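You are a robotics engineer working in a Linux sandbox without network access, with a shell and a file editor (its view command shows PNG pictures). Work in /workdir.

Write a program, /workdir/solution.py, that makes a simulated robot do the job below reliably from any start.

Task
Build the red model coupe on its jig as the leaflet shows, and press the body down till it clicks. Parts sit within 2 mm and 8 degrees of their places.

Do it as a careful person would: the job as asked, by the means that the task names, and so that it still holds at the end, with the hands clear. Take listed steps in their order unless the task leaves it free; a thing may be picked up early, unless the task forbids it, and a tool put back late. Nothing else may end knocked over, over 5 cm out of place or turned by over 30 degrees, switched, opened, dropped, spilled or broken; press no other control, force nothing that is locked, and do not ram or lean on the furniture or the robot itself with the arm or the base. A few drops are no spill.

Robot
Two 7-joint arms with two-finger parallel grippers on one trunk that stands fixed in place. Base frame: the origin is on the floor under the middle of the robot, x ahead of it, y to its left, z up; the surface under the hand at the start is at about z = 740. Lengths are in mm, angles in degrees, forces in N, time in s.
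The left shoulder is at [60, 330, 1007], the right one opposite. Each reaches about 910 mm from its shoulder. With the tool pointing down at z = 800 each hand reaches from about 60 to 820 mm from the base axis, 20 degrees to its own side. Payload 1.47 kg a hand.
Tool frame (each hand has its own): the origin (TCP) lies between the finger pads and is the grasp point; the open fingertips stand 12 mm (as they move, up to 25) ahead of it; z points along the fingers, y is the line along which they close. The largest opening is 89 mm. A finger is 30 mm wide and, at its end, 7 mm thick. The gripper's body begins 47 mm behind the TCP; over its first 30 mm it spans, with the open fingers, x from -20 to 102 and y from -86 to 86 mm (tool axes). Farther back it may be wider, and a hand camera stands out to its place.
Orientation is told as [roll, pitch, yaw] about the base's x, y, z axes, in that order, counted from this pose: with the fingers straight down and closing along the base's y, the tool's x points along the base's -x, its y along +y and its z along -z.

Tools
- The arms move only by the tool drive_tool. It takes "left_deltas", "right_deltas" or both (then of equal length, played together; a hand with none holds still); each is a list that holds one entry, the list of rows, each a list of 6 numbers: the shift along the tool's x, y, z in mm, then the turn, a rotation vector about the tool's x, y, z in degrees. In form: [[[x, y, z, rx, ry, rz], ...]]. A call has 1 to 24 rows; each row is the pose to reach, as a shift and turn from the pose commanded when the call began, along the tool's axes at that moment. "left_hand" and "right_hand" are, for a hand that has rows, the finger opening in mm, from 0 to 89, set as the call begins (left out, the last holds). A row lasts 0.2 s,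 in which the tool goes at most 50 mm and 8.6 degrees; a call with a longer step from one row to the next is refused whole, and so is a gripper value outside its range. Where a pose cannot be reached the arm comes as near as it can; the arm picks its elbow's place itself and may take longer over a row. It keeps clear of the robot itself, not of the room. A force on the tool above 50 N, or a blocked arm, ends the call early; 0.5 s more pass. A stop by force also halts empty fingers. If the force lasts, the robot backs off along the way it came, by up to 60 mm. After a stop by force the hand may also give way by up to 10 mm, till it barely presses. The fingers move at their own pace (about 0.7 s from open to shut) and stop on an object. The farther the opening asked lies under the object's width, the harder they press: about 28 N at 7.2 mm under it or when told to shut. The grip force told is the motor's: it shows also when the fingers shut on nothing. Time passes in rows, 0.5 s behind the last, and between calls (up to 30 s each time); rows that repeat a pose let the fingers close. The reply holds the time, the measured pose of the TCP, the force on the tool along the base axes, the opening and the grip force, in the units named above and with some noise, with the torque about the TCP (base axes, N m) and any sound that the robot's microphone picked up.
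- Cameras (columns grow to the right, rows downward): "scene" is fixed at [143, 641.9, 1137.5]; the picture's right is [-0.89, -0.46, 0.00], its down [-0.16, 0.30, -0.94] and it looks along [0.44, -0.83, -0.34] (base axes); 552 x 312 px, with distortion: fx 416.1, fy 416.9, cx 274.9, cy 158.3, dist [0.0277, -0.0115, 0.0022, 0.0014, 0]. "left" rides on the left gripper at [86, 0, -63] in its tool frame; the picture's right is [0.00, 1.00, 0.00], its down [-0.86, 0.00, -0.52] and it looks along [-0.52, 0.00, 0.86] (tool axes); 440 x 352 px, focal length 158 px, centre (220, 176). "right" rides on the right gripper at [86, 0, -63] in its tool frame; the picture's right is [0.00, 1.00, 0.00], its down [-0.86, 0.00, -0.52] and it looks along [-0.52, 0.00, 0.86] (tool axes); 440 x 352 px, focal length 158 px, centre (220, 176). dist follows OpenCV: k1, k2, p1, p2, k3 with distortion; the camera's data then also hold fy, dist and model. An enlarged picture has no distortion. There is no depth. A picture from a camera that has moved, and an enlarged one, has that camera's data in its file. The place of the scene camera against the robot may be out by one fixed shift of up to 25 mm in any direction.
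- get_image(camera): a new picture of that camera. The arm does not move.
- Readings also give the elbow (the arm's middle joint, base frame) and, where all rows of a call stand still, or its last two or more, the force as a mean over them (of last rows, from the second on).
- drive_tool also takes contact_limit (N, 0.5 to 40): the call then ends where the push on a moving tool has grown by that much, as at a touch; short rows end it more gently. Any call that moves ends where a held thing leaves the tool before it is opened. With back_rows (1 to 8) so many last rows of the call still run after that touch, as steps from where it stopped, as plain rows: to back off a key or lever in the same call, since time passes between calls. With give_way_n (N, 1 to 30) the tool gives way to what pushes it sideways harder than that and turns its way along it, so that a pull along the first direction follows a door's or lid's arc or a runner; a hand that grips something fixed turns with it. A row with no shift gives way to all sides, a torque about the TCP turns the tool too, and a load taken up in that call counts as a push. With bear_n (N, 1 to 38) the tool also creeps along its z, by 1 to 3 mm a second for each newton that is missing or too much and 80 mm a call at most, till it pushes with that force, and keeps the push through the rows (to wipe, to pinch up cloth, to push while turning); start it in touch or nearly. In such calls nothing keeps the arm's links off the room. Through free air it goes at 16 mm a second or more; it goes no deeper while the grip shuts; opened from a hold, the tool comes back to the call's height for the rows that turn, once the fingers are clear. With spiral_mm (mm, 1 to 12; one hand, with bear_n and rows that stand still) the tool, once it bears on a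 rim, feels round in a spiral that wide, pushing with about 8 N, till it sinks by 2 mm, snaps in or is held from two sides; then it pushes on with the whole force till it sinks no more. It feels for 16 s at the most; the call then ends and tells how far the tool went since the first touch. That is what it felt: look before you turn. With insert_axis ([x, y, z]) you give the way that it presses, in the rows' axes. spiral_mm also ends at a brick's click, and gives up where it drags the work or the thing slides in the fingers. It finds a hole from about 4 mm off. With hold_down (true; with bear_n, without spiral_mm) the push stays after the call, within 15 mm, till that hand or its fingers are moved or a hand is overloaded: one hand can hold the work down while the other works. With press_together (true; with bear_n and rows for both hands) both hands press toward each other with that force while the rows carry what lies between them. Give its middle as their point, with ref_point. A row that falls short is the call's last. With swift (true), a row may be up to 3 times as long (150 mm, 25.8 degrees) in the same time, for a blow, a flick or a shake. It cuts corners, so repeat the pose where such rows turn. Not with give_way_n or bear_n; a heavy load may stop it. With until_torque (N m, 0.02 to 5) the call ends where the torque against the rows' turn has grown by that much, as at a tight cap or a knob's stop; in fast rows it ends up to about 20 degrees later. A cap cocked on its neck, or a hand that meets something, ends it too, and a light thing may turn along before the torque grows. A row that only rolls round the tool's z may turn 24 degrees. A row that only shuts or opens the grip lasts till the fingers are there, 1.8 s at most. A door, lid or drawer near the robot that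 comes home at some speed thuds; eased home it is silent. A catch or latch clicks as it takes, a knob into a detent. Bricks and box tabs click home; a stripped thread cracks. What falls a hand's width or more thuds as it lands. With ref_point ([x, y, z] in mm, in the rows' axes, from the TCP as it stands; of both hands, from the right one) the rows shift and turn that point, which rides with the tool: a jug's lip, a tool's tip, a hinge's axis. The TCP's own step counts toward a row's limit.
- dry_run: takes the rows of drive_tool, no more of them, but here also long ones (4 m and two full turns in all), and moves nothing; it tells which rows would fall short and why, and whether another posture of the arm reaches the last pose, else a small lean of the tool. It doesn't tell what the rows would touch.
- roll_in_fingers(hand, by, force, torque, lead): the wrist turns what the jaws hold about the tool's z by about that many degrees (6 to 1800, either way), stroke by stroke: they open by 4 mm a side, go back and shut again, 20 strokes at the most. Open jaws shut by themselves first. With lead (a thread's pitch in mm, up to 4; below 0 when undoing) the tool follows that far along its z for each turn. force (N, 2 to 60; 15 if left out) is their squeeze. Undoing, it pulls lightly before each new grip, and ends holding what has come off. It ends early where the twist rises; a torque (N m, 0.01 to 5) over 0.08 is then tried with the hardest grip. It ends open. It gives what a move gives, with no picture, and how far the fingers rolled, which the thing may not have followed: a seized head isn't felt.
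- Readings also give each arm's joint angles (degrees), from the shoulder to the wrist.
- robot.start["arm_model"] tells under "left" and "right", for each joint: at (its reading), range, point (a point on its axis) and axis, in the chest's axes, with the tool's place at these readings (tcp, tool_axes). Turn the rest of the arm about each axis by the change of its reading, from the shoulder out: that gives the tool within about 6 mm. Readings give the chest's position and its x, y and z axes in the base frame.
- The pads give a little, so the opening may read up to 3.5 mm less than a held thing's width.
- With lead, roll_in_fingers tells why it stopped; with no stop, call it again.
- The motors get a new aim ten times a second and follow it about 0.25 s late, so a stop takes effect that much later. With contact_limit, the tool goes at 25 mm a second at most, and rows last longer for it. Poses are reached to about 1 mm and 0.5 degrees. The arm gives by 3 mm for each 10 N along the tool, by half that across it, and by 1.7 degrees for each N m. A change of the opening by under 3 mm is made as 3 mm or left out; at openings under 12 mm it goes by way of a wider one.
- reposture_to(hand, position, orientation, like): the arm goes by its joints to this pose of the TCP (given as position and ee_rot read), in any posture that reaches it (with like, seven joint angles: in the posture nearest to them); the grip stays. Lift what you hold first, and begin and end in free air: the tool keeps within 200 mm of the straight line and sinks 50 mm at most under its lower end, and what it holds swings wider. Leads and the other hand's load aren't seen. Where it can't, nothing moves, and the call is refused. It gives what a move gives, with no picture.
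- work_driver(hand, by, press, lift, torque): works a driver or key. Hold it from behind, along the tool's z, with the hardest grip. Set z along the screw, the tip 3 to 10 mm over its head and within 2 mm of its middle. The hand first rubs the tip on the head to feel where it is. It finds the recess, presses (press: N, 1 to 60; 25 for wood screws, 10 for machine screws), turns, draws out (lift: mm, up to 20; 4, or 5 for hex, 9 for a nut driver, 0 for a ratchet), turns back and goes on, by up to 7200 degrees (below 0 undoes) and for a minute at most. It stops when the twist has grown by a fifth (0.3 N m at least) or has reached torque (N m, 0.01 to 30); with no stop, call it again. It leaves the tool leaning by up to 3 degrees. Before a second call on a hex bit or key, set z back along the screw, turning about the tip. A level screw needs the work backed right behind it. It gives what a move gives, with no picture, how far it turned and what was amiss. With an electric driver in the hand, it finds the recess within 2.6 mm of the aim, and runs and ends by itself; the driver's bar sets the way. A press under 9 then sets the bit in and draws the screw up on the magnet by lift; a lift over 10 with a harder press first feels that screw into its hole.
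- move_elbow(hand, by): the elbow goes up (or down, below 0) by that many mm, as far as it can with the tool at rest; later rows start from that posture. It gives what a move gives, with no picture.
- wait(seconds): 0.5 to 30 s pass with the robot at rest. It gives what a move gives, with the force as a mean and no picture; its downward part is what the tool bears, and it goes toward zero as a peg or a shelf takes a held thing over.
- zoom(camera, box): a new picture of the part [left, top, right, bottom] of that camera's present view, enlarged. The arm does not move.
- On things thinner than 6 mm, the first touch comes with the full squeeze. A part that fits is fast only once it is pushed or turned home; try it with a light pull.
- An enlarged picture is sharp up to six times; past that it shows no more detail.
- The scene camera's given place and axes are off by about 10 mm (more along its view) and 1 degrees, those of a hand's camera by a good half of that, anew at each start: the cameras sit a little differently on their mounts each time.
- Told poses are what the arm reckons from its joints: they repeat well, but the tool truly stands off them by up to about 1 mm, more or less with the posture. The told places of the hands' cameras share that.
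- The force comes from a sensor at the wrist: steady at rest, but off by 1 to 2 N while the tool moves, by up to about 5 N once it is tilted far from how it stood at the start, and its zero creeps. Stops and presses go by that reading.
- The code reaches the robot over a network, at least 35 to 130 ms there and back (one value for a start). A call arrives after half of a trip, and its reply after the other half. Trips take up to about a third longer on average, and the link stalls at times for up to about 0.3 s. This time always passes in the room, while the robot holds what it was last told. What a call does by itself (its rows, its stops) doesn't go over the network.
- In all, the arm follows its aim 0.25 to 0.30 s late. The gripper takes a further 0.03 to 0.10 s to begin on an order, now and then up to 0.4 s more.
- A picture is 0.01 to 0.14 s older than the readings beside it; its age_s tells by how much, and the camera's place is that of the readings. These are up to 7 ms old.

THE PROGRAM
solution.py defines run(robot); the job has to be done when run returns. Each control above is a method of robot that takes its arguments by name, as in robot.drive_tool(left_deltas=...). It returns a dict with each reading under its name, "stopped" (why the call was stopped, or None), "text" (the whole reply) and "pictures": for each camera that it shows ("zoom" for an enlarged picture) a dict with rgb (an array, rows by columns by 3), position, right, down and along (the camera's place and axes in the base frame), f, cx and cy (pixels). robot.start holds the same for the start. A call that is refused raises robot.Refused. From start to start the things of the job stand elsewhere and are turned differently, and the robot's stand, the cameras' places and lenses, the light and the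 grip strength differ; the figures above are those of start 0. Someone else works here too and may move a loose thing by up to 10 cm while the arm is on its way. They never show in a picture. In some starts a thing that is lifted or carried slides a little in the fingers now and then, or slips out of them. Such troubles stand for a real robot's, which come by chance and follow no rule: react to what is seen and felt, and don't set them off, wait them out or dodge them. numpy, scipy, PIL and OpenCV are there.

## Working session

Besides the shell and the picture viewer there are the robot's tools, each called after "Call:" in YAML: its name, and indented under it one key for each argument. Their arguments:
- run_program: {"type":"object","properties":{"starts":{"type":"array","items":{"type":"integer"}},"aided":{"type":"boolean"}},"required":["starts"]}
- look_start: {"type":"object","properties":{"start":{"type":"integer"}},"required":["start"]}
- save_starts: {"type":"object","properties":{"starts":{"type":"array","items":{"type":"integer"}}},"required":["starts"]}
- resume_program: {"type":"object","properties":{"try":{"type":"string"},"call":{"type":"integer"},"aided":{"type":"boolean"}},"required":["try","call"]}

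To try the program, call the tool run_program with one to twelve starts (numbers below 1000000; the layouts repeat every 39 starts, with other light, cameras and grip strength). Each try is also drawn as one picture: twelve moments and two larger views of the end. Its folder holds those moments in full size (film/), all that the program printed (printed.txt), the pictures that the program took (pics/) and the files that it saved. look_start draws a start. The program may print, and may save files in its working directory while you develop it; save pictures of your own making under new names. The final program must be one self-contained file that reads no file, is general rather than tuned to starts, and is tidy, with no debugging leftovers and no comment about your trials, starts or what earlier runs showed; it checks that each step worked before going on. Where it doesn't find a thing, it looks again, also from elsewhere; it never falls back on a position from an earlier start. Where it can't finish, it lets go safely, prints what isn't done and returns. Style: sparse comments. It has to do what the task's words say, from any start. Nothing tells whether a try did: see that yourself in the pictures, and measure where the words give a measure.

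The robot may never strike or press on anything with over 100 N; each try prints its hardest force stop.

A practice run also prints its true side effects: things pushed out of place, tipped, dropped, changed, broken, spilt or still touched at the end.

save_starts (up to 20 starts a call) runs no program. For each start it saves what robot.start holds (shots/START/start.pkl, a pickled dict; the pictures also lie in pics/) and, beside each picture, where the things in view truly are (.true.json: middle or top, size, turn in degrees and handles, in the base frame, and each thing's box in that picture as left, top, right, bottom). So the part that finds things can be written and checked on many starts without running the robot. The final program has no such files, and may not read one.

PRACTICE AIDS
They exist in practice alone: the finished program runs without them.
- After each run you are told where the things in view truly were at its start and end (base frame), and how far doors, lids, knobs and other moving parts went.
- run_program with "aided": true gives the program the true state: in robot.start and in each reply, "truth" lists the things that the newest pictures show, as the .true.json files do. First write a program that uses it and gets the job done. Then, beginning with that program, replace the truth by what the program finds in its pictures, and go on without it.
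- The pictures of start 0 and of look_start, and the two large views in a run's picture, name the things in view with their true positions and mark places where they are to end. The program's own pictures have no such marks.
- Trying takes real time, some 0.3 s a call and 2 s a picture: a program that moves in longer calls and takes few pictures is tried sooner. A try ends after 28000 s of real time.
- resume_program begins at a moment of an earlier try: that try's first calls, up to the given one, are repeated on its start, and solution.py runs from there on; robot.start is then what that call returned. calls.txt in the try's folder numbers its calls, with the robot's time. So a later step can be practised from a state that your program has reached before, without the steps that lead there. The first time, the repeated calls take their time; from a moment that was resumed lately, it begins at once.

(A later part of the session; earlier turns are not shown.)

```bash
cd /workdir && cat src/d_arm.py src/d_table.py src/b_shapes.py
```

```text
from b_shapes import *  #DEV
from c_fit import *  #DEV

# ---------------------------------------------------------------- the arms

DOWN = turn(y=180)


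def tool_pose(position, yaw=0.0, pitch=0.0):
    return shift(*position) @ turn(z=yaw) @ turn(y=-pitch) @ DOWN


def lean_of(tools):
    return np.degrees(np.arccos(np.clip(-tools[..., 2, 2], -1, 1)))


def yaw_of(tools):
    """The yaw that is left once the tool's lean is undone."""
    return heading(-tools[..., :2, 0] - tools[..., :2, 2] * tools[..., 2:3, 0] / (1.000001 - tools[..., 2:3, 2]))


class Arm:
    def __init__(self, robot, side):
        self.robot, self.side = robot, side
        self.sign = 1 if side == "left" else -1
        self.shoulder = np.add(robot.start["chest position"], robot.start["arm_model"][side]["point"][0])
        self.mount = np.eye(4)  # the camera's true pose in its told one
        self.offset = np.zeros(3)  # brings this arm's readings into the frame that both arms share
        self.camera_bias = np.zeros(3)
        self.load = np.zeros((0, 3))  # the corners of what it holds
        self.barred = []  # poses that it failed to reach
        self.heard = ""
        self.lens = View(robot.start["pictures"][side], self.mount)
        self.read(robot.start)
        self.camera_bias = (self.lens.told @ inv(CAMERA) - self.pose)[:3, 3]
        self.read(robot.start)
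        self.told_aim, self.arrivals = self.told, 1

    def read(self, reply):
        self.reply = reply
        self.heard += str(reply.get("heard", ""))
        self.opening, self.joints = reply[f"{self.side}_opening"], reply[f"{self.side}_joint angles"]
        self.force = np.array(reply[f"{self.side}_contact_force"], float)
        roll, pitch, yaw = reply[f"{self.side}_ee_rot"]
        self.told = shift(*reply[f"{self.side}_position"] + self.camera_bias) @ turn(z=yaw) @ turn(y=pitch) @ turn(x=roll) @ DOWN
        return reply

    @property
    def pose(self):
        return shift(*self.offset) @ self.told

    @property
    def aim(self):
        """The pose last commanded, which the next rows start from."""
        return shift(*self.offset) @ self.told_aim

    def stretch(self, tools):
        """The distance from shoulder to wrist."""
        axis = tools[..., :3, 2]
        to_wrist = tools[..., :3, 3] - 247 * axis - self.shoulder
        axial = (to_wrist * axis).sum(-1)
        return np.hypot(axial, norm(np.cross(to_wrist, axis), axis=-1) - 76)

    def bearing(self, tools):
        return heading(tools[..., :3, 3] - 150 * tools[..., :3, 2] - self.shoulder)

    def wrist_turn(self, tools):
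        """From 0 to 360; the last joint's stops lie at both ends."""
        return (yaw_of(tools) - self.bearing(tools)) % 360

    def strain(self, tools):
        """Zero for an easy pose, infinite for one out of reach."""
        stretch, wound = self.stretch(tools), abs(self.wrist_turn(tools) - 180)
        inward = -(unit(tools[..., :2, 3] - self.shoulder[:2]) * tools[..., :2, 2]).sum(-1)
        nearness = np.maximum([(stretch - 600) / 36, (310 - stretch) / 50, (wound - 140) / 26, (inward - 0.2) / 0.5], 0)
        reached = nearness.max(0) < 1
        for pose in self.barred:
            reached &= (abs(tools - pose)[..., :3, :] > (0.12, 0.12, 0.12, 45)).any((-1, -2))
        return np.where(reached, (nearness ** 2).sum(0), np.inf)

    def drive(self, poses, opening=None, **options):
        """Tells whether the rows ran to their end."""
        if opening is not None:
            options[f"{self.side}_hand"] = float(np.clip(opening, 0, WIDEST))
        rows = np.array([untwist(inv(self.aim) @ pose) for pose in poses])
        stopped = self.read(self.robot.drive_tool(**{f"{self.side}_deltas": [rows.tolist()]}, **options))["stopped"]
        said = [l.replace("the force on the tool changed by as much as", "touch#").split("#")[0][:130] for l in self.reply["text"].split("\n") if not l.startswith(("left_", "right_", "chest", "clock", "stops so", "hardest")) and "joints allow" not in l]  #DEV
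        if said: print("   said", said, self.force)  #DEV
        self.told_aim, start = self.told_aim @ twist(rows[-1]), self.told_aim
        if stopped:  # the aim is left on the rows' line, as far along as the tool got
            line = np.vstack([np.linspace(a, b, 30) for a, b in zip([0 * rows[0], *rows], rows)])
            self.told_aim = start @ twist(line[norm(line - untwist(inv(start) @ self.told), axis=1).argmin()])
        if not close(self.aim, self.pose, 2.5 + 0.7 * norm(self.force), 2):
            self.told_aim, self.arrivals = self.told, 1
        return not stopped

    def arrive(self):
        """At rest in free air the tool stands, on average, where it is aimed."""
        self.arrivals = min(self.arrivals + 1, 10)
        self.told_aim = self.told_aim @ twist(untwist(inv(self.aim) @ self.pose) / self.arrivals)

    def leg(self, start, goal, stride=35.0):
        """Even steps from one pose to another, turning the way that keeps the wrist off its stops."""
        lean0, lean1 = (unit(np.cross(-UP, tool[:3, 2])) * lean_of(tool) for tool in (start, goal))
        yaw = yaw_of(start)
        swing = (yaw_of(goal) - yaw + 180) % 360 - 180
        wound = 180 + self.sign * self.joints[6] + swing + self.bearing(start) - self.bearing(goal)
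        swing += 360 * round((self.wrist_turn(goal) - wound) / 360)
        count = int(max(norm((goal - start)[:3, 3]) / stride, np.hypot(swing, norm(lean1 - lean0)) / 6.5)) + 1
        return [shift(*(start + (goal - start) * t)[:3, 3]) @ turn(*(lean0 + (lean1 - lean0) * t)) @ turn(z=yaw + swing * t) @ DOWN
                for t in np.arange(1, count + 1) / count]

    def move(self, *goals, opening=None, stride=40.0, **options):
        """Goes through the poses and comes to rest; tells whether it got there."""
        path = [self.aim]
        for goal in goals:
            step = untwist(inv(path[-1]) @ goal)
            count = int(max(norm(step[:3]) / stride, norm(step[3:]) / 7.5)) + 1
            path += [path[-1] @ twist(step * t) for t in np.arange(1, count + 1) / count]
        path = path[1:] + 3 * path[-1:]
        for first in range(0, len(path), 24):
            if not close(self.aim, path[first], 49, 8.5) or not self.drive(path[first:first + 24], opening, **options):
                return False
        return close(self.pose, goals[-1], 4, 3)

    def straighten(self):
        """Brings the elbow back over the line from shoulder to wrist; it drifts aside as the arm works."""
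        like = np.array(self.joints)
        like[[0, 2, 6]] = -self.sign * self.bearing(self.pose), 0, self.sign * (self.wrist_turn(self.pose) - 180)
        self.read(self.reply)
        self.told_aim, self.arrivals = self.told, 5
        self.read(self.robot.reposture_to(hand=self.side, position=self.reply[f"{self.side}_position"],
                                          orientation=self.reply[f"{self.side}_ee_rot"], like=like.tolist()))
        print("  straight", self.side, like.round(), np.round(self.joints), untwist(inv(self.aim) @ self.pose).round(1), self.reply["stopped"])  #DEV
        if not close(self.aim, self.pose, 2.5, 2):
            self.told_aim, self.arrivals = self.told, 1

    def grip(self, opening):
        self.drive([self.aim] * 2, opening)

    def zoom(self, pixel, half_height):
        half = np.clip(half_height, self.lens.size[1] / 12, self.lens.size[1] / 2) * self.lens.size / self.lens.size[1]
        pixel = np.clip(pixel, half, self.lens.size - half)
        window = np.r_[pixel - half, pixel + half].round().astype(int).tolist()
        for _ in range(5):  # the arm may still be creeping
            view = View(self.robot.zoom(camera=self.side, box=window)["pictures"]["zoom"], self.mount)
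            before, self.told = self.told, view.told @ inv(CAMERA)
            if close(before, self.told, 0.28, 0.18):
                break
        view.told, view.pose = shift(*self.offset) @ view.told, shift(*self.offset) @ view.pose
        view.tool, view.opening = view.told @ inv(CAMERA), self.opening
        view.blockers = [(FINGER, pose) for pose in finger_poses(view.tool, self.opening)]
        view.call = getattr(self.robot, "n", 0)  #DEV
        return view

    def look(self, points, border=4.0):
        """An enlarged picture that holds the points."""
        in_camera = apply(inv(self.pose @ CAMERA @ self.mount), points)
        pixels = self.lens.pixels(in_camera)
        low, high = pixels.min(0), pixels.max(0)
        half = ((high - low) / 2 / self.lens.size).max() * self.lens.size[1]
        return self.zoom((low + high) / 2, half + border * self.lens.focal / max(in_camera[:, 2].mean(), 50))

    def look_wide(self):
        return self.zoom(self.lens.size / 2, self.lens.size[1] / 2)

    def viewpoint(self, eye, yaw, pitch=0.0):
        """The tool's pose that puts the camera at the eye."""
        return tool_pose(eye, yaw, pitch) @ shift(*-CAMERA[:3, 3])

    def eased(self, tool, pivot):
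        """The pose tipped about the pivot, toward the shoulder, as far as the reach demands."""
        axis = unit(np.cross(pivot - self.shoulder, UP))
        tools = np.array([shift(*pivot) @ turn(*axis * tip) @ shift(*-pivot) @ tool for tip in range(0, 40, 3)])
        return tools[np.argmin(self.strain(tools) + 0.1 * np.arange(len(tools)))]
from d_arm import *  #DEV

# ---------------------------------------------------------------- what is on the table, and the ways round it

WORK_AREA = 600.0  # to either side of the jig; a wall may stand beyond


class Stuck(Exception):
    """The job cannot go on."""


class Setback(Exception):
    """A step went wrong and is to be begun again."""


class OutOfReach(Setback):
    """Another pose may serve."""


class Part:
    def __init__(self, kind, pose):
        self.kind, self.shape, self.pose = kind, kind.shape, pose
        self.step = None  # that it was fitted in
        self.failed_grips = []
        self.clarity = 0.0  # how well its edges showed at the last close look

    @property
    def middle(self):
        return apply(self.pose, self.shape.middle)


class Table:
    def __init__(self):
        self.jig = self.leaflet = None
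        self.parts = []

    @property
    def level(self):
        return TABLE_HEIGHT if self.jig is None else self.jig[2, 3] + TABLE_Z

    def things(self, without=None):
        fixed = [(PAN, self.jig), (BOARD, self.jig), (LEAFLET, self.leaflet)]
        return [thing for thing in fixed if thing[1] is not None] + [(part.shape, part.pose) for part in self.parts if part is not without]

    def hiding(self, view, shape, pose):
        """The view with the fingers and everything on the table in its way, but for this one thing."""
        view = copy.copy(view)
        view.blockers = view.blockers[:2] + [(other, shift(z=-1.0) @ at) for other, at in self.things() if other is not shape or at is not pose]
        return view

    def room(self, tools, narrow, wide, without=None):
        """How far the hand stays from everything in each of these poses, which lie near one another."""
        cloud = np.vstack([apply(pose, shape.cloud) for shape, pose in self.things(without)])
        boxes = hand_boxes(narrow, wide)
        corners = tools[:, None, :3, 3] + hand_corners(narrow, wide) @ tools[:, :3, :3].transpose(0, 2, 1)
        local = apply(inv(self.jig), corners)
        floor = np.minimum(local[..., 2] - TABLE_Z, np.maximum(beyond_board(local).max(2), local[..., 2] - MAT_Z))
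        room = (floor - 6 * (hand_corners(narrow, wide)[:, 2] < -40)).min(1)
        above = room > 0
        if above.any():
            distance = norm((cloud - tools[above, :3, 3].mean(0))[:, :2], axis=1)
            fingers = room_around(tools[above], boxes[:4], cloud[distance < wide / 2 + 65])
            palm = room_around(tools[above], boxes[4:], cloud[distance < 220][::4]) - 9
            room[above] = np.min([room[above], fingers, palm], axis=0)
        return room

    def cleared(self, arm, tool):
        """The pose raised over everything, kept near the board and drawn back from the leaflet."""
        corners = np.vstack([hand_corners(0, WIDEST), arm.load])
        tops = [apply(part.pose, part.shape.corners)[:, 2].max() for part in self.parts]
        tool = shift(z=max(max(tops + [self.level + 52]) + 10 - apply(tool, corners)[:, 2].min(), 0)) @ tool
        if self.jig is not None:
            along = apply(inv(self.jig) @ tool, corners)[:, 0]
            tool = shift(*(min(WORK_AREA - along.max(), 0) + max(-WORK_AREA - along.min(), 0)) * self.jig[:3, 0]) @ tool
        if self.leaflet is None:
            return tool
        x, y, z = apply(inv(self.leaflet) @ tool, corners).T
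        depth = np.minimum(x - z * LEAFLET_SLOPE + 12, 2 * (LEAFLET_HALF_WIDTH + 50 - abs(y))).max()
        return shift(*-max(depth, 0) * self.leaflet[:3, 0]) @ tool

    def admits(self, arm, tool):
        return arm.strain(tool) < np.inf and close(tool, self.cleared(arm, tool), 0.5, 1)

    def travel(self, arm, goal, opening=None):
        """Goes up, across over everything, and down."""
        for _ in range(2):
            if abs(arm.joints[2]) > 28 and arm.move(shift(*(arm.shoulder - arm.aim[:3, 3])[:2] * 0.04, 30) @ self.cleared(arm, arm.aim)):
                with suppress(arm.robot.Refused):
                    arm.straighten()
            start, end = self.cleared(arm, arm.aim), self.cleared(arm, goal)
            if opening is not None and abs(opening - arm.opening) > 2 and not close(start, arm.aim, 3, 1):
                arm.move(start)
            if arm.move(start, *(self.cleared(arm, pose) for pose in arm.leg(start, end)), goal, opening=opening):
                return arm.arrive()
            print("  travel fell short", untwist(inv(goal) @ arm.pose).round(1), arm.reply[f"{arm.side}_joint angles"], arm.stretch(goal).round(), arm.wrist_turn(goal).round(), lean_of(goal).round())  #DEV
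            if arm.reply["stopped"]:
                raise Setback(f"the {arm.side} arm was stopped on its way")
        arm.barred.append(goal)
        raise OutOfReach(f"the {arm.side} arm did not get there")
from a_geom import *  #DEV

# ---------------------------------------------------------------- the kit's shapes (x forward, y left, z up)

SIDES = (1, -1)
TABLE_HEIGHT = 740.0
MAT_Z, TABLE_Z = -17.8, -27.8  # from the top of the floor pan
BOARD_BOUNDS = np.array([[-294.1, -99.9], [295.9, 180.1]])
LEAFLET_HALF_WIDTH, LEAFLET_SLOPE = 212.0, 0.544


def beyond_board(points):
    """How far points, in the jig's frame, lie outside the board along its x and y."""
    return np.maximum(BOARD_BOUNDS[0] - points[..., :2], points[..., :2] - BOARD_BOUNDS[1])


def peg(x, y, z, height=5.7, radius=1.5):
    return lathe("z", (x, y, z), [(-0.3, radius), (0.61 * height, radius), (height, 0.3 * radius)], 12)


def across(section, y0, y1):
    """A section in x and z, drawn out along y."""
    return [(x, y, z) for x, z in section for y in (y0, y1)]


def loop(half):
    return np.vstack([half, np.multiply(half, [1, -1, 1])[::-1]])


def pan_shape():
    solids = [both_sides([(x, y, z) for x, y in ((-90, 27), (84.8, 27), (92.4, 20)) for z in (-1.6, 0)]),
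              box(-32, 38, -34.75, 34.75, -1.9, 0), box(-32, 38, -39.4, 39.4, -3.15, -1.9),
              box(-33.2, -31.3, -12, 12, -0.5, 3.2), box(37.3, 39.2, -12, 12, -0.5, 3.2), peg(75, 0, 0, 8.6, 2.1)]
    solids += [peg(x, y, 0, 7, 1.7) for x, y in ((-82, 10), (-82, -4), (-66, 7), (-40, 0))]
    jaw = np.array([(1.75, -0.5), (1.75, 6.3), (3.95, 8.9), (4.9, 8.9), (4.9, -0.5)])
    for side in SIDES:
        for x in (-51, 56):
            solids += [across(jaw * [way, 1] + [x, 0], 23.1 * side, 26.9 * side) for way in SIDES]
            solids.append(box(x - 2, x + 2, 23.1 * side, 26.9 * side, -0.5, 2.65))
        for x in (-19, 21):
            solids.append([(x + dx, y * side, z) for dx in (-6, 6) for y, z in ((32.9, -0.5), (32.9, 5), (34.7, 1.6), (34.7, -0.5))])
    return Shape([(solid, "black") for solid in solids] + [(box(-87, 87, -22, 22, MAT_Z, -1), None)])


def axle_shape():
    tyre = np.array([(28.5, 11.75), (29.9, 13), (37.1, 13), (38.5, 11.75)])
    solids = [(lathe("y", (0, 0, 0), tyre * [side, 1], 32), "black") for side in SIDES]
    solids.append((lathe("y", (0, 0, 0), [(-30, 1.5), (30, 1.5)], 12), "steel"))
    return Shape(solids, [(lathe("y", (0, 0, 0), [(38.5 * side, 8.85)]), (0, side, 0)) for side in SIDES])


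def engine_shape():
    solids = [(box(-18, 18, -17.8, 17.8, 8.2, 14.9), "steel"), (box(6.2, 18.25, -11.8, 11.8, 0, 8.3), "steel"),
              (box(-18.4, -1.2, -11.8, 11.8, 0, 8.3), "steel"), (lathe("x", (0, 0, 11.1), [(17, 3.2), (19.6, 3.2)], 16), "black")]
    for side in SIDES:
        solids.append((box(-14.4, 15, 17 * side, 20.15 * side, 9.3, 14.1), "red"))
        solids += [(peg(x, 10 * side, 14.9, 5.15, 1.4), "steel") for x in (-8.65, 9.4)]
    return Shape(solids, step=1.0)


def plenum_shape():
    ribs = [(box(-12.05, 12.05, y - 0.44, y + 0.44, 8, 9.1), "red") for y in (-2.4, 0, 2.4)]
    return Shape([(box(-15.05, 15.05, -5.55, 5.55, 0, 9), "steel")] + ribs, step=0.8)


def silencer_shape():
    pipes = [(lathe("x", (0, y, 4.85), [(-5, 1.5), (-7.45, 1.5)], 12), "steel") for y in (-17.5, -8.05, 8.05, 17.5)]
    straps = [([(-5.6, y * side, 12), (5.6, y * side, 12)], UP) for y in (12.7, 13.45) for side in SIDES]
    return Shape([(box(-5.6, 5.6, -21.05, 21.05, 0, 11.95), "bronze")] + pipes, straps, step=0.8)


def spare_shape():
    tyre = lathe("z", (0, 0, 0), [(0, 10.1), (1, 11), (7.2, 11), (8, 10.2)], 32)
    return Shape([(tyre, "black"), (lathe("z", (0, 0, 0), [(7, 7.05), (8.1, 7.05)]), "yellow")], step=0.8)


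def tub_shape():
    wall = [(-33.95, 0), (-33.95, 19.95), (33.95, 9.8), (33.95, 0)]
    solids = [box(-33.95, 33.95, -32.25, 32.25, 0, 1.8), box(-33.95, -31.9, -32.25, 32.25, 0, 19.9),
              box(18.15, 33.95, -32.25, 32.25, 0, 9.75), box(-32.5, 19, -3.3, 3.3, 0.5, 6.25), peg(25.5, 13.9, 9.75), peg(25.5, -21.3, 9.75)]
    solids += [across(wall, 30.6 * side, 32.25 * side) for side in SIDES]
    pockets = [(loop([(-20.2, 10.05, 1.9), (4.1, 10.05, 1.9)]) + [0, 16 * side, 0], UP) for side in SIDES]
    return Shape([(solid, "red") for solid in solids], pockets)


def seat_shape():
    base = both_sides([(x * end, y, z) for x, y in ((11.1, 9.67), (11.7, 9.07)) for end in SIDES for z in (0, 3.25)])
    cushion = both_sides([(x, y, z) for x, y in ((-9, 9.1), (10.05, 9.1), (11.5, 7.65)) for z in (3, 4.5)])
    bolster = np.vstack([box(-7, 9.8, 6.6, 9.4, 4.4, 4.4), box(-7, 8.35, 7.9, 8.5, 5.8, 5.8)])
    lean = shift(-10.43, 0, 3.45) @ turn(y=-16.9)
    back = both_sides([(x, y, z) for y, z in ((9.2, -0.5), (9.2, 16.8), (7.8, 18.2)) for x in (0, 2.95)])
    head = both_sides([(x, y, z) for y, z in ((6.4, 18), (6.4, 26.8), (4.75, 28.45)) for x in (0.75, 3.5)])
    flank = np.vstack([box(2.85, 2.85, 7.2, 9.2, 0, 17), box(5.3, 5.3, 7.95, 8.55, 0, 13.5)])
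    solids = [base, cushion, apply(lean, back), apply(lean, head)]
    solids += [solid * [1, side, 1] for solid in (bolster, apply(lean, flank)) for side in SIDES]
    return Shape([(solid, "tan") for solid in solids], step=0.8)


def dashboard_shape():
    cowl = across([(-7.05, 8.7), (1.05, 8.7)], 8.25, 23.5) + across([(-7.5, 12.25), (-1.2, 12.25)], 8.7, 23.2)
    wheel = apply(shift(-10.7, 16, 7.7) @ turn(y=4.7), lathe("x", (0, 0, 0), [(-0.3, 7.15), (0.3, 7.15)]))
    vents = [(loop([(-6.05, 2.17, 3.75), (-6.05, 2.17, 6.2)]) + [0, y, 0], (-1, 0, 0)) for y in (-23.7, -5.7, -0.2, 5.3)]
    return Shape([(box(-6.02, 6.02, -29, 29, 0, 8.8), "red"), (cowl, "red"), (wheel, "any")], vents, step=1.0)


def wing_shape():
    solids = [across([(-7.9, 10.7), (-7.9, 9.2), (7.3, 8.25), (7.3, 7.45), (0, 9.8)], -33.2, 33.2)]
    for side in SIDES:
        solids += [box(-8.8, 7.8, 33.1 * side, 34.08 * side, 4.1, 12.7), box(-5.73, 5.73, 11.65 * side, 20.3 * side, 0, 8.2)]
    return Shape([(solid, "black") for solid in solids], step=1.0)


def body_shape():
    # x; half width at the sill; half width and height at the waist and at the shoulder; height of the deck
    stations = [(-92.4, 32.2, 35.3, 15, 32.2, 26.1, 27.8), (-79.1, 34.9, 40.2, 16.8, 37.3, 29.3, 30),
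                (-44, 39.5, 41.2, 16.5, 38.4, 30.1, 33), (-19.9, 38.5, 40.2, 15, 37.1, 29, 29),
                (10.9, 37.5, 38.8, 12, 35, 26, 27), (36.5, 37.8, 39.3, 16, 33.1, 27.3, 27.3),
                (57.9, 37.8, 39.6, 22.3, 33, 24, 24), (83.7, 31.2, 33.1, 9.7, 31.8, 17, 17), (94.5, 18.8, 21.5, 7, 21.5, 9.7, 11.1)]
    ribs = [both_sides([(x, sill, 0), (x, waist, low), (x, shoulder, high), (x, 8, deck)])
            for x, sill, waist, low, shoulder, high, deck in stations]
    solids = [np.vstack(pair) for pair in zip(ribs, ribs[1:])]
    solids.append(both_sides([(-40, 29.1, 29.9), (-17.4, 25.3, 39.2), (12.6, 23.8, 39.1), (35, 27.5, 28.1), (-20, 35, 27),
                              (15, 34, 25), (-40, 30, 25), (37, 29, 22), (-15, 8, 40.6), (11, 8, 40.6)]))
    outlines = [(loop([(-35, 22.95, 34.25), (-19.25, 22.5, 40.35)]), (-0.35, 0, 1)),
                (loop([(15.3, 22.95, 38.7), (35, 27.85, 28.05)]), (0.55, 0, 1)),
                (loop([(38.75, 19.75, 27.4), (61.1, 16.65, 23.4), (79.2, 11.2, 17.05)]), (0.2, 0, 1))]
    window = np.array([(-18.9, 36.6, 28.5), (-18.9, 26.6, 39.15), (10.95, 25.9, 38.55), (14.75, 26.8, 37.5), (14.85, 34.95, 25.75)])
    for side in SIDES:
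        solids += [box(-85.85, -74.3, 11.65 * side, 20.35 * side, 27, 31), peg(-78, 16 * side, 31, 6)]
        outlines.append((window * [1, side, 1], (0, side, 0.8)))
    return Shape([(solid, "red") for solid in solids], outlines, step=2.0)


def board_shape():
    (x0, y0), (x1, y1) = BOARD_BOUNDS
    rails = [(box(x - 2, x + 2, -72, 8, MAT_Z - 1, MAT_Z + 3.3), "any") for x in (-245.6, -222.5, -170.6, -147.5)]
    return Shape([(box(x0, x1, y0, y1, TABLE_Z, MAT_Z), "any")] + rails, step=2.5)


PAN, BOARD = pan_shape(), board_shape()
MAT = Shape([(box(*(BOARD_BOUNDS + [[2.5], [-2.5]]).T.ravel(), MAT_Z - 0.1, MAT_Z), "any")], step=6.0)
LEAFLET = Shape([(across([(0, 0), (270 * LEAFLET_SLOPE, 270), (160, 0)], -LEAFLET_HALF_WIDTH, LEAFLET_HALF_WIDTH), "any")], step=3.0)
LEAFLET_FOOT = Shape([(across([(0, 0.5), (2.5, 5), (3, 0)], -210.5, 210.5), "steel")]
                     + [(across([(0, 0.5), (33, 60), (33, 59)], 204.5 * side, 210.5 * side), "steel") for side in SIDES], step=2.0)

# ---------------------------------------------------------------- the gripper's shape (tool axes)

CAMERA = shift(86, 0, -63) @ turn(y=-31.08) @ turn(z=90)
WIDEST = 89.0


def plate(half, round_off, y0, y1, z0, z1):
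    corner = [(half - round_off * (1 - np.cos(a)), z1 - round_off * (1 - np.sin(a))) for a in np.radians([0, 30, 60, 90])]
    return across([(x * side, z) for x, z in corner + [(half, z0)] for side in SIDES], y0, y1)


FINGER = Shape([(plate(16.2, 3, 1.9, 6.8, -28, -0.3), "black"), (plate(14.9, 2.4, 0, 2, -28, -0.9), "black"),
                (plate(7.7, 5, 6.6, 14, -28, -7.4), "black"), (box(-16.3, 16.3, -0.05, 6.9, -39, -27), None),
                (box(-7.8, 7.8, 6, 14.1, -39, -27), None), (box(-16, 16, 3, 19, -60, -38), None),
                (box(-16, 16, -15, 50, -120, -58), None)], step=1.0)
PALM = np.array([(-21, 24, 0, 86, -95, -46), (-42, 42, 0, 55, -280, -80), (-62, -30, 0, 25, -135, -85),
                 (20, 90, 0, 8, -135, -75), (70, 112, 0, 17, -100, -50)], float)


def tip_reach(opening):
    """How far the fingertips stand ahead of the TCP; the fingers swing on links."""
    return np.sqrt(55.0 ** 2 - (opening / 2 - 9.0) ** 2) - 30.05


def finger_poses(tool, opening):
    return [tool @ turn(z=way) @ shift(0, opening / 2, tip_reach(opening)) for way in (0, 180)]


def hand_boxes(narrow, wide):
    """The room that the hand takes between two openings, as ranges of x, |y| and z; the fingers come first."""
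    tip, inner, outer = max(tip_reach(narrow), tip_reach(wide)), narrow / 2, wide / 2
    return np.vstack([[(-16.2, 16.2, inner, outer + 6.8, -50, tip - 2), (-14.3, 14.3, inner, outer + 6.8, -50, tip),
                       (-7.7, 7.7, inner, outer + 14, -50, tip - 7.4), (-16, 16, inner, outer + 28, -50, tip - 38)], PALM])


def hand_corners(narrow, wide):
    return both_sides(np.vstack([box(*ranges) for ranges in hand_boxes(narrow, wide)]))


def room_around(tools, boxes, cloud):
    """For each pose of the tool, the distance from the boxes to the nearest point of the cloud."""
    room = np.full(len(tools), 99.0)
    for first in range(0, len(tools) * (len(cloud) > 0), 32):
        some = tools[first:first + 32]
        x, y, z = (np.float32(some[:, :3, i] @ cloud.T - (some[:, :3, i] * some[:, :3, 3]).sum(1)[:, None]) for i in range(3))
        y = abs(y)
        for x0, x1, y0, y1, z0, z1 in boxes.tolist():
            squares = (x - x.clip(x0, x1)) ** 2 + (y - y.clip(y0, y1)) ** 2 + (z - z.clip(z0, z1)) ** 2
            room[first:first + 32] = np.minimum(room[first:first + 32], np.sqrt(squares.min(1)))
    return room
```

```bash
cd /workdir && cat src/c_fit.py src/g_find.py
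```

```text
from b_shapes import *  #DEV

# ---------------------------------------------------------------- fitting shapes to pictures


def sample(image, pixels):
    pixels = np.asarray(pixels, np.float32)
    flat = pixels.reshape(len(pixels), -1, 2)
    values = cv2.remap(image, flat, None, cv2.INTER_LINEAR, borderMode=cv2.BORDER_REPLICATE)
    return values.reshape(pixels.shape[:-1] + image.shape[2:])


def disc(width):
    return cv2.getStructuringElement(cv2.MORPH_ELLIPSE, (width, width))


def greenish(tone):
    return (tone[..., 1] > tone[..., 0] + 0.1) & (tone[..., 1] > tone[..., 2] - 0.05)


class View:
    """A picture, its camera's pose, and the (shape, pose) pairs known to stand in the way."""

    def __init__(self, picture, mount):
        self.rgb = np.ascontiguousarray(picture["rgb"], np.uint8)
        self.focal = picture["f"]
        self.centre = np.array([picture["cx"], picture["cy"]]) - 0.5
        self.size = np.array(self.rgb.shape[1::-1])
        self.told = shift(*picture["position"])
        self.told[:3, :3] = Rotation.from_matrix(np.c_[picture["right"], picture["down"], picture["along"]]).as_matrix()
        self.pose = self.told @ mount
        self.tone = np.log(cv2.GaussianBlur(self.rgb.astype(np.float32), (0, 0), 0.8) + 20)
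        self.blockers = []
        self.source = None  # the view that this one was redrawn from
        self.paints = None
        self.credit = np.ones((1, 1), np.float32)  # low where edges are the background's own

    @cached_property
    def plain(self):
        """The tones with the bright lines wiped off the green mat."""
        depth = apply(inv(self.pose), self.on_level(self.size / 2, TABLE_HEIGHT))[2]
        opened = cv2.morphologyEx(self.tone, cv2.MORPH_OPEN, disc(2 * int(1.2 * self.focal / max(depth, 100) + 1.8) + 1))
        return np.where(greenish(opened)[..., None], opened, self.tone)

    @property
    def eye(self):
        return self.pose[:3, 3]

    def pixels(self, camera_points):
        return self.centre + self.focal * camera_points[..., :2] / np.maximum(camera_points[..., 2:], 1)

    def project(self, points):
        return self.pixels(apply(inv(self.pose), points))

    def rays(self, pixels):
        flat = (np.asarray(pixels, float) - self.centre) / self.focal
        return flat @ self.pose[:3, :2].T + self.pose[:3, 2]

    def on_level(self, pixels, z):
        rays = self.rays(pixels)
        return self.eye + rays * (z - self.eye[2]) / np.minimum(rays[..., 2:], -1e-3)

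    def silhouette(self, solids, pose, grow=0):
        mask = np.zeros(self.rgb.shape[:2], np.uint8)
        for corners in solids:
            pixels = np.clip(self.project(apply(pose, corners)), -1e4, 1e4)
            cv2.fillConvexPoly(mask, cv2.convexHull(pixels.round().astype(np.int32)), 1)
        return cv2.dilate(mask, disc(2 * grow + 1)) > 0

    def shows(self, points, border=4):
        pixels = self.project(points)
        seen = ((pixels > border) & (pixels < self.size - 1 - border)).all(1)
        if self.source:
            seen &= self.source.shows(points, 1)
        for shape, pose in self.blockers:
            if seen.any():
                local = inv(pose)
                ends, eye = apply(local, points[seen]), apply(local, self.eye)
                if norm(np.cross(unit(ends - eye), shape.middle - eye), axis=1).min() < shape.radius:
                    seen[seen] = ~shape.hides(ends, eye)
        return seen


class Edges:
    """The edges that a shape shows from a pose, each paired with the likeliest edge of the picture near it."""

    def __init__(self, shape, view, pose, reach, most=400):
        index = shape.edges_seen(apply(inv(pose), view.eye), most)
        self.expected = len(index)
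        self.index = index[view.shows(apply(pose, shape.points[index]))]
        self.points = shape.points[self.index]
        self.view = view
        in_camera = inv(view.pose) @ pose
        pixels = view.pixels(apply(in_camera, self.points))
        along = view.pixels(apply(in_camera, self.points + shape.tangents[self.index])) - pixels
        self.scale = view.focal / max(apply(in_camera, shape.middle)[2], 40)
        self.length = np.minimum(norm(along, axis=1) / self.scale, 1)
        along = unit(along)
        self.across = along[:, ::-1] * [1, -1]
        self.length *= self._loneliness(pixels.astype(np.float32))
        self.offset, self.strength = self._search(view.plain if reach > 1 else view.tone, pixels, along, max(int(reach * self.scale), 2) + 1)
        self.found = pixels + self.across * self.offset[:, None]

    def _loneliness(self, pixels):
        """Edges too close together to be told apart count for less."""
        x, y = (column[:, None] - column for column in pixels.T)
        near = x * x + y * y < 10
        in_line = abs(x * self.across[:, :1] + y * self.across[:, 1:]) < 0.7
        return ((near & in_line).sum(1) / near.sum(1)) ** 1.5

    def _search(self, tone, pixels, along, steps):
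        if not len(pixels):
            return np.zeros(0), np.zeros(0)
        offsets = np.arange(-steps - 1, steps + 2)
        line = pixels[:, None] + self.across[:, None] * offsets[:, None]
        strip = sample(tone, line[:, :, None] + along[:, None, None] * np.array([-2.0, 0, 2.0])[:, None])
        mean = strip.mean(2)
        rise = norm(mean[:, 2:] - mean[:, :-2], axis=2) / 2
        sideways = norm(strip[:, 1:-1, 2] - strip[:, 1:-1, 0], axis=2) / 4
        clean = np.maximum(rise - 1.5 * sideways - 0.006, 0)[:, 1:-1]
        before, here, after = rise[:, :-2], rise[:, 1:-1], rise[:, 2:]
        strength = clean / (clean + 0.04) * ((here >= before) & (here > after)) * sample(self.view.credit, line[:, 2:-2])
        best = (strength * np.exp(-(offsets[2:-2] / steps) ** 2)).argmax(1)
        at = np.arange(len(best)), best
        fine = (after[at] - before[at]) / np.maximum(2 * (2 * here[at] - before[at] - after[at]), 1e-6)
        return offsets[2:-2][best] + np.clip(fine, -0.5, 0.5), strength[at]

    def misses(self, pose):
        return ((self.view.project(apply(pose, self.points)) - self.found) * self.across).sum(1)

    def weights(self, misses, spread):
        return self.length * self.strength / (1 + (misses / spread) ** 2) ** 2


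def adjust(layout, slack, reaches, start=None, most=400):
    """Finds the numbers for which layout(numbers), a list of (shape, view, pose), best covers the pictures' edges.

    slack is how far each number is thought to lie from zero; reaches are the search widths of the rounds."""
    slack = np.asarray(slack, float)
    numbers = np.zeros(len(slack)) if start is None else np.array(start, float)
    for reach in reaches:
        items = layout(numbers)
        varied = [layout(numbers + step) for step in 0.01 * np.eye(len(slack))]
        terms = []
        for i, (shape, view, pose) in enumerate(items):
            edges = Edges(shape, view, pose, reach, most)
            misses = edges.misses(pose)
            slopes = np.array([edges.misses(other[i][2]) - misses for other in varied]).T / 0.01
            terms.append((edges, misses, slopes))
        change = np.zeros(len(slack))
        for share in (0.9, 0.6, 0.4, 0.3):
            matrix, vector = np.diag(slack ** -2.0), -numbers / slack ** 2
            for edges, misses, slopes in terms:
                spread = max(share * reach * edges.scale, 1.0)
                weighted = slopes.T * edges.weights(misses + slopes @ change, spread) / (1 + 0.3 * spread ** 2)
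                matrix, vector = matrix + weighted @ slopes, vector - weighted @ misses
            change = np.linalg.solve(matrix, vector)
        numbers = numbers + change
    return numbers


def refine(shape, views, pose, reaches=(3, 2, 1.2, 0.7, 0.5), slack=(5, 5, 5, 10, 10, 10), most=400, axes=np.eye(4)):
    """The pose nearby that fits best; the slack is along and about the given axes, set in the shape's middle."""
    pivot = axes.copy()
    pivot[:3, 3] = apply(pose, shape.middle)
    rest = inv(pivot) @ pose

    def layout(step):
        moved = pivot @ twist(step) @ rest
        return [(shape, view, moved) for view in views]
    return pivot @ twist(adjust(layout, slack, reaches, most=most)) @ rest


def edge_tally(shape, views, pose):
    """How much of the shape's visible outline lies on edges of the pictures, and how much there is of it."""
    got = due = 0.0
    for view in views:
        edges = Edges(shape, view, pose, 0.6, 900)
        got += edges.weights(edges.offset, max(0.6 * edges.scale, 2.0)).sum()
        due += max(edges.length.sum(), 0.15 * edges.expected)
    return got, max(due, 1)


def edge_support(shape, views, pose):
    return np.divide(*edge_tally(shape, views, pose))


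def edge_gain(shape, views, pose):
    """Like the support, but of two poses that fit, the one that explains more edges wins."""
    return np.dot(edge_tally(shape, views, pose), (1, -0.35))


class Evidence:
    """Blurred maps of a picture's edges by direction, laid level around a point: for trying many poses fast."""

    DIRECTIONS = 12

    def __init__(self, view, point, radius, grain):
        self.view, self.grain = view, grain
        self.width = int(2.6 * radius / grain) + 8
        self.corner = point - np.array([1, 1, 0]) * grain * self.width / 2
        line = np.arange(self.width) * grain
        pixels = view.project(self.corner + np.dstack(np.meshgrid(line, line, 0)))
        blur = 0.4 * grain * view.focal / max(apply(inv(view.pose), point)[2], 40)
        tone = sample(view.plain if blur < 0.6 else cv2.GaussianBlur(view.plain, (0, 0), blur), pixels)
        dx, dy = cv2.Sobel(tone, -1, 1, 0) / 8, cv2.Sobel(tone, -1, 0, 1) / 8
        xx, yy, xy = (dx * dx).sum(2), (dy * dy).sum(2), (dx * dy).sum(2)
        rise = np.maximum(np.sqrt(xx + yy) - 0.012, 0)
        strength, direction = rise / (rise + 0.05) * sample(view.credit, pixels), np.arctan2(2 * xy, xx - yy)
        layers = [cv2.dilate(strength * np.exp(4 * np.cos(direction - 2 * np.pi * k / self.DIRECTIONS) - 4), np.ones((3, 3)))
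                  for k in range(self.DIRECTIONS)]
        self.edges = np.array([cv2.GaussianBlur(layer, (0, 0), 1.0) for layer in layers])
        self.edges[:, ((pixels < 0) | (pixels > view.size - 1)).any(2)] = 0.15
        self.paints = None if view.paints is None else np.array([sample(layer, pixels) for layer in view.paints])

    def cells(self, points):
        eye = self.view.eye
        level = eye + (points - eye) * (eye[2] - self.corner[2]) / np.maximum(eye[2] - points[..., 2:], 1)
        return (level - self.corner)[..., :2] / self.grain

    def _sums(self, maps, layer, points, moves):
        seen = self.view.shows(points, -np.inf)
        cells = self.cells(points[seen]).round().astype(int)
        flat = (layer[seen] * self.width + cells[:, 1]) * self.width + cells[:, 0]
        return maps.take(flat[:, None] + moves, mode="clip").sum(0), max(seen.sum(), 0.3 * len(seen))

    def tally(self, shape, pose, shifts):
        """For each shift of the pose, the evidence found; and the most there could be."""
        middle = apply(pose, shape.middle)
        moves = (self.cells(middle + shifts) - self.cells(middle)).round().astype(int) @ [1, self.width]
        index = shape.edges_seen(apply(inv(pose), self.view.eye), 130)
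        points = apply(pose, shape.points[index])
        along = self.cells(points + shape.tangents[index] @ pose[:3, :3].T) - self.cells(points)
        layer = (np.arctan2(along[:, 0], -along[:, 1]) * self.DIRECTIONS / np.pi).round().astype(int) % self.DIRECTIONS
        got, due = self._sums(self.edges, layer, points, moves)
        if self.paints is None:
            return got, due
        index = shape.skin_seen(apply(inv(pose), self.view.eye), 70)
        painted, skin = self._sums(self.paints, shape.paint[index], apply(pose, shape.skin[index]), moves)
        return got * (0.3 + 0.7 * painted / max(skin, 1)), due


def lattice(half, step, heights=(0.0,)):
    line = np.arange(-(half // step), half // step + 1) * step
    return np.array(list(itertools.product(line, line, heights)))


def search(shape, views, poses, shifts, grain=0.7, keep=4):
    """The few best of all the poses at all the shifts, best first."""
    middles = np.array([apply(pose, shape.middle) for pose in poses])
    radius = shape.radius + norm(shifts, axis=1).max() + norm(middles - middles.mean(0), axis=1).max()
    maps = [Evidence(view, middles.mean(0), radius, grain) for view in views]
    found = []
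    for pose in poses:
        got, due = (sum(column) for column in zip(*(evidence.tally(shape, pose, shifts) for evidence in maps)))
        found.append((got.max() / max(due, 1), shift(*shifts[got.argmax()]) @ pose))
    return [pose for _, pose in sorted(found, key=lambda pair: -pair[0])[:keep]]


def best_fit(shape, views, poses, shifts, slack, axes=np.eye(4), expected=None):
    """The pose that fits close views best, from the expected one and the best of a search."""
    guesses = [poses[0] if expected is None else expected] + search(shape, views, poses, shifts, max(shape.radius / 130, 0.25), 3)
    fits = [refine(shape, views, pose, (1.0, 0.6, 0.4, 0.3), slack, 300, axes) for pose in guesses]
    return fits[np.argmax([edge_support(shape, views, pose) + 0.03 * (pose is fits[0]) for pose in fits])]
from f_kit import *  #DEV

# ---------------------------------------------------------------- finding the parts in overviews


def ramp(value, zero, one):
    return np.clip((value - zero) / (one - zero), 0, 1).astype(np.float32)


def true_up(view, jig):
    """Turns the camera a trifle, so that the mat and the pan show where they are."""
    def layout(step):
        return [(shape, view, view.pose @ inv(view.pose @ turn(*step)) @ jig) for shape in (MAT, PAN)]
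    view.pose = view.pose @ turn(*adjust(layout, [0.1] * 3, (3.5, 2.5, 1.5, 1.1)))


def map_paints(view, jig):
    """Marks, paint by paint, what stands out from the mat and the table."""
    on_board = view.silhouette(BOARD.solids[:1], jig)
    inner = cv2.erode(view.silhouette(MAT.solids, jig).astype(np.uint8), disc(7)) > 0
    view.credit = np.where(view.silhouette(BOARD.solids[:1], jig, 3) & ~inner, 0.35, 1).astype(np.float32)
    mat = on_board & greenish(view.plain)
    traits = cv2.transform(view.plain, np.array([[1, -1, 0], [0, 1, -1], [1 / 3] * 3]))
    bare, usual = (mat, MAT_TRAITS) if mat.mean() > 0.05 else (~on_board, WOOD_TRAITS)
    traits += np.float32(usual) - np.median(traits[bare][::11], axis=0)
    small, table = traits[::6, ::6], ~on_board[::6, ::6]
    wood = np.median(small[table], axis=0) if table.any() else np.zeros(3)
    for spread in ((0.05, 0.08, 0.4), (0.04, 0.07, 0.15)):
        weight = (table * np.exp(-(((small - wood) / spread) ** 2).sum(2)) + 1e-5)[..., None] * np.ones(3)
        wood = cv2.GaussianBlur(small * weight, (0, 0), 6) / cv2.GaussianBlur(weight, (0, 0), 6)
    odd_wood = ramp(norm((traits - cv2.resize(wood, view.size)) / (0.1, 0.16, 0.25), axis=2), 0.6, 1.2)
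    odd_mat = ramp(norm((traits - MAT_TRAITS) / (0.2, 0.25, 0.8), axis=2), 0.7, 1.2)
    odd = np.where(inner, odd_mat, np.minimum(odd_mat, odd_wood))
    odd = cv2.morphologyEx(cv2.morphologyEx(odd, cv2.MORPH_CLOSE, disc(3)), cv2.MORPH_OPEN, disc(7))
    view.paints = np.array([odd * np.prod([ramp(np.minimum(traits[..., i] - low, high - traits[..., i]), -0.1, 0)
                                           for i, (low, high) in enumerate(ranges)], axis=0) for ranges in PAINTS.values()])
    view.paints[:, view.silhouette(BOARD.solids[1:], jig, 2)] = 0
    for finger, pose in view.source.blockers:
        view.paints[:, view.silhouette(finger.solids[:5], pose, 12)] = 0


def account_for(views, shape, pose):
    """Keeps a known thing from being taken for another."""
    for view in views:
        view.paints[:, view.silhouette(shape.solids, pose, 3)] = 0
        view.blockers.append((shape, pose))


def find_leaflet(views, jig):
    foot = jig @ shift(0, BOARD_BOUNDS[1, 1] + 40, TABLE_Z)
    guesses = [foot @ shift(x, y) @ turn(z=90 + yaw) for x in range(-120, 121, 40) for y in (-20, 20) for yaw in np.arange(-8, 8, 0.7)]
    fits = [refine(LEAFLET_FOOT, views, pose, (5, 3, 2), (10, 10, 0.01, 0.01, 0.01, 2))
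            for pose in search(LEAFLET_FOOT, views, guesses, lattice(20, 2), 1.6, 6)]
    return max(fits, key=lambda pose: edge_support(LEAFLET_FOOT, views, pose) * paint_support(LEAFLET_FOOT, views, pose))


def likely_spots(kind, views, jig, apart):
    """Where the overviews show most of the kind's paint, best first and so many radii apart."""
    grid = apply(jig, np.dstack(np.meshgrid(np.arange(-620, 620, 2.0), np.arange(-420, 360, 2.0), MAT_Z + kind.shape.middle[2])))
    total = count = 0
    for view in views:
        pixels = view.project(grid)
        inside = ((pixels > 0) & (pixels < view.size - 1)).all(2)
        total, count = total + sample(view.paints[kind.paint], pixels) * inside, count + inside
    radius = kind.shape.radius
    area = cv2.GaussianBlur(cv2.filter2D(4 * total / np.maximum(count, 1), -1, disc(int(radius) + 1).astype(float)), (0, 0), radius / 8)
    while area.max() > 0.15 * radius ** 2:
        spot = grid.reshape(-1, 3)[area.argmax()]
        area[norm(grid - spot, axis=2) < apart * radius] = 0
        yield spot


def ways_to_lie(kind, stances, spot, jig):
    """The poses that a part may have at a spot: on the mat, the table or the pan, or slanted over the board's edge."""
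    local, radius = apply(inv(jig), spot), kind.shape.radius
    beyond = beyond_board(local)
    floors = ((MAT_Z, beyond.max() < 15), (TABLE_Z, beyond.max() > -10), (0, abs(local[0]) < 95 and abs(local[1]) < 38))
    rests = [(np.eye(4), z) for z, possible in floors if possible]
    for axis in np.flatnonzero((abs(beyond - 5) < radius) & (beyond.max() < radius + 5)):
        outward = np.eye(3)[axis] * np.sign(local[axis])
        rests += [(turn(*np.cross(UP, outward) * slant), TABLE_Z) for slant in (7, 15, 25, 37, 50) if slant < 900 / radius]
    attitudes = []
    for stance, yaw in itertools.product(stances, np.arange(0, 360, min(12, 260 / radius))):
        attitude = turn(z=yaw) @ stance
        if not attitudes or np.einsum("sij,aij->sa", attitude @ kind.symmetries[1:], attitudes).max(initial=0) < 3.982:
            attitudes.append(attitude)
    return [jig @ kind.lying(slope @ attitude, np.r_[local[:2], z]) for slope, z in rests for attitude in attitudes]


def paint_support(shape, views, pose):
    values = [[0.0]]
    for view in views:
        index = shape.skin_seen(apply(inv(pose), view.eye))
        index = index[view.shows(apply(pose, shape.skin[index]))]
        column, row = view.project(apply(pose, shape.skin[index])).round().astype(int).T
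        values.append(view.paints[shape.paint[index], row, column] * 0.7 + view.paints[-1, row, column] * 0.3)
    return np.concatenate(values).mean()


def likeness(kind, views, pose):
    """From 0 to 1: edges where they are due, the right paints inside the outline, and none just outside it."""
    shape = kind.shape
    rings = [view.silhouette(shape.solids, pose, 8) & ~view.silhouette(shape.solids, pose, 2) for view in views]
    spilt = np.mean([view.paints[kind.paint][ring].sum() / max(ring.sum(), 1) for view, ring in zip(views, rings)])
    return edge_support(shape, views, pose) * paint_support(shape, views, pose) ** 1.5 * (1 - spilt)


def fit_at(kind, stances, spot, views, jig):
    shape = kind.shape
    views = sorted((view for view in views if view.shows(spot[None], 20)[0]), key=lambda view: norm(view.project(spot) - view.size / 2))[:2]
    if not views:
        return 0.0, shift(*spot)
    guesses = search(shape, views, ways_to_lie(kind, stances, spot, jig), lattice(7 + 0.3 * shape.radius, 1.3), 0.9, 6)
    fits = [refine(shape, views, pose, (2.5, 2, 1.5, 1), (3, 3, 2, 6, 6, 8), 200) for pose in guesses]
    return max(((likeness(kind, views, pose), pose) for pose in fits), key=lambda fit: fit[0])


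def clash(shape, pose, other, other_pose):
    near = norm(apply(pose, shape.middle) - apply(other_pose, other.middle)) < shape.radius + other.radius
    return near and (other.distance(apply(inv(other_pose) @ pose, shape.skin[:300])) < 1).mean() > 0.15


def find_parts(wanted, views, jig, ruled_out=()):
    """(kind, pose) for as many of the wanted kinds as the views show: the plainest finds first, fallen parts last."""
    wanted, found = list(wanted), []

    def candidates(kind, stances, apart, spare):
        spots = (spot for spot in likely_spots(kind, views, jig, apart)
                 if not any(other is kind and norm((spot - place)[:2]) < kind.shape.radius for other, place in ruled_out))
        return [(kind, *fit_at(kind, stances, spot, views, jig)) for spot in itertools.islice(spots, wanted.count(kind) + spare)]

    def accept(fits, least):
        for kind, score, pose in sorted(fits, key=lambda fit: -fit[1] * fit[0].shape.radius ** 0.5):
            if score > least and kind in wanted and not any(clash(kind.shape, pose, other.shape, at) for other, at in found):
                wanted.remove(kind)
                found.append((kind, pose))
                account_for(views, kind.shape, pose)
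                find_parts.scores[id(pose)] = (score, least)  #DEV

    find_parts.scores = {}  #DEV
    for apart, spare, least in ((1.1, 2, 0.27), (0.6, 7, 0.2)):
        for rivals in PLAINEST_FIRST:
            accept([fit for kind in rivals if kind in wanted for fit in candidates(kind, kind.stances[:1], apart, spare)], least)
    accept([fit for kind in dict.fromkeys(wanted) for fit in candidates(kind, kind.stances, 1.1, 4)], 0.09)
    return found
```

```bash
cd /workdir && cat dev/lg dev/x_rec.py dev/crop.py dev/notes.py; ls runs | tail; ls runs/*017* | head -30
```

```text
#!/bin/bash
f=$(ls -d /workdir/runs/${1}* /workdir/runs/*_start$1 2>/dev/null | grep -E "(^|/)($1|[0-9]+_start$1)$" | tail -1)
awk -v a=$2 -v b=$3 '{n=substr($1,2,length($1)-2)+0; if(n>=a&&n<=b) print}' $f/log.txt | tr -s ' ' | cut -c1-${4:-130}
import pickle as _pk, time as _tm
class _Rec:
    def __init__(s,r):
        s.r=r; s.start=r.start; s.Refused=r.Refused; s.L=[]; s.n=0; s.put('start',{},r.start)
    def put(s,name,kw,rep):
        rep=dict(rep); rep['pictures']={k:{a:p[a] for a in ('position','right','down','along','f','cx','cy')} for k,p in rep.get('pictures',{}).items()} if name in('start','zoom','get_image') else {}
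        s.L.append((name,kw,rep))
    def __getattr__(s,name):
        def call(**kw):
            s.n+=1; CALLS[0]=s.n
            try: rep=getattr(s.r,name)(**kw)
            except s.Refused as e:
                s.put(name,kw,dict(refused=str(e))); raise
            s.put(name,kw,rep); return rep
        return call
CALLS=[0]; NOTES=[]; STATE={}
def note(what,views,part,**more):
    b=STATE['bench']; t=b.table
    NOTES.append(dict(what=what,call=CALLS[0],kind=part.kind.name,pose=part.pose.copy(),jig=t.jig,leaflet=t.leaflet,
        others=[(p.kind.name,p.pose.copy(),p.step and STEPS.index(p.step)) for p in t.parts if p is not part],arms=[(a.mount,a.offset.copy(),a.camera_bias) for a in b.arms],
        views=[dict(call=v.call,pose=v.pose,focal=v.focal,centre=v.centre,tool=v.tool,opening=v.opening) for v in views],**more))
_init=Bench.__init__
def _init2(self,robot): _init(self,robot); STATE['bench']=self
Bench.__init__=_init2
_run=run; _print=print
LOG=[]
def print(*a):
    s=' '.join(map(str,(f'[{CALLS[0]}]',)+a)); LOG.append(s)
    if any(w in s for w in ('Not done','is built')): _print(s[:150],flush=True)
def run(robot):
    np.set_printoptions(suppress=True,linewidth=200,legacy='1.25')
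    if type(robot).__name__=='Replay': return _run(robot)
    r=_Rec(robot); t=_tm.process_time()
    try: _run(r)
    finally:
        with open('record.pkl','wb') as f: _pk.dump(dict(calls=r.L,notes=NOTES),f)
        print(f'cpu {_tm.process_time()-t:.0f}')
        with open('log.txt','w') as f: f.write('\n'.join(LOG)+'\n')
"""crop.py RUNS what kind [span]: tight crops"""
from notes import *
import os
def crop(v,shape,pose,size=330,raw=False,text=None):
    px=v.project(apply(pose,shape.corners)); c=(px.min(0)+px.max(0))/2; h=np.ptp(px,axis=0).max()/2*1.15; s=size/2/h
    M=np.array([[s,0,size/2-s*c[0]],[0,s,size/2-s*c[1]]])
    im=cv2.warpAffine((255*(v.rgb/255.)**.7).astype('u1'),M,(size,size),flags=cv2.INTER_CUBIC)
    if not raw:
        e=Edges(shape,v,pose,.6,3000); q=v.project(apply(pose,e.points))*s+M[:,2]
        ok=e.weights(e.offset,max(.6*e.scale,2))/np.maximum(e.length,1e-3)>.2
        for p,o in zip(q.round().astype(int),ok): im[p[1]:p[1]+2,p[0]:p[0]+2]=(0,255,255) if o else (255,0,255)
    if text: cv2.putText(im,text,(3,14),0,.45,(0,0,0),3); cv2.putText(im,text,(3,14),0,.45,(255,255,0),1)
    return im
if __name__=='__main__':
    ims=[]
    for run in sys.argv[1].split(','):
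        for n in select(run,*sys.argv[2:]):
            for v in views_of(run,n)[:int(os.environ.get('NV',9))]:
                ims.append(crop(v,K[n['kind']].shape,n['pose'],int(os.environ.get('S',330)),os.environ.get('RAW'),f"{run[-2:]} {v.call} {n['what']}"))
    print(len(ims)); sheet(ims[:int(os.environ.get('N',15))],int(os.environ.get('C',5)))
"""notes.py RUN [what[,what]] [kind] [from-to]: overlays of noted fits"""
from replay import *
from i_bench import *
K={k.name:k for k,*_ in STEPS}
def views_of(run,n):
    V=[]
    for d in n['views']:
        P=d['pose']; v=View(dict(rgb=pic(run,d['call']),f=d['focal'],cx=d['centre'][0]+.5,cy=d['centre'][1]+.5,position=P[:3,3],right=P[:3,0],down=P[:3,1],along=P[:3,2]),np.eye(4))
        v.tool,v.opening,v.call=d['tool'],d['opening'],d['call']
        v.blockers=[(FINGER,p) for p in finger_poses(v.tool,v.opening)]+[(s,shift(z=-1.)@p) for s,p in [(PAN,n['jig']),(BOARD,n['jig'])]+[(K[k].shape,p) for k,p,_ in n['others']]]
        V.append(v)
    return V
def select(run,what='',kind='',span='0-99999'):
    a,b=map(int,span.split('-'))
    return [n for n in record(run)['notes'] if (what in('','-') or n['what'] in what.split(',')) and (kind in('','-') or any(n['kind'].startswith(k) for k in kind.split(','))) and a<=n['call']<=b]
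if __name__=='__main__':
    import os
    ims=[]
    for run in sys.argv[1].split(','):
      for n in select(run,*sys.argv[2:]):
        for v in views_of(run,n)[:int(os.environ.get('NV',9))]:
            im=overlay(v,[] if os.environ.get('RAW') else [(K[n['kind']].shape,n['pose'])]+([(K[n['base']].shape if n.get('base') else PAN,n['seen'])] if 'seen' in n else []),text=f"{run} {v.call} {n['what']} {n['kind']}",s=float(os.environ.get('S',440/v.size[0])))
            ims.append(im)
    print(len(ims)); sheet(ims[:24],int(os.environ.get('C',4)))
015_start8
016_start0
017_start1
017_start11
017_start16
017_start17
017_start2
017_start4
017_start5
017_start7
runs/017_start1:
calls.txt
film
film.png
log.txt
pics
printed.txt
record.pkl
solution.py

runs/017_start11:
calls.txt
film
film.png
log.txt
pics
printed.txt
record.pkl
solution.py

runs/017_start16:
calls.txt
film
film.png
log.txt
pics
printed.txt
record.pkl
solution.py
```

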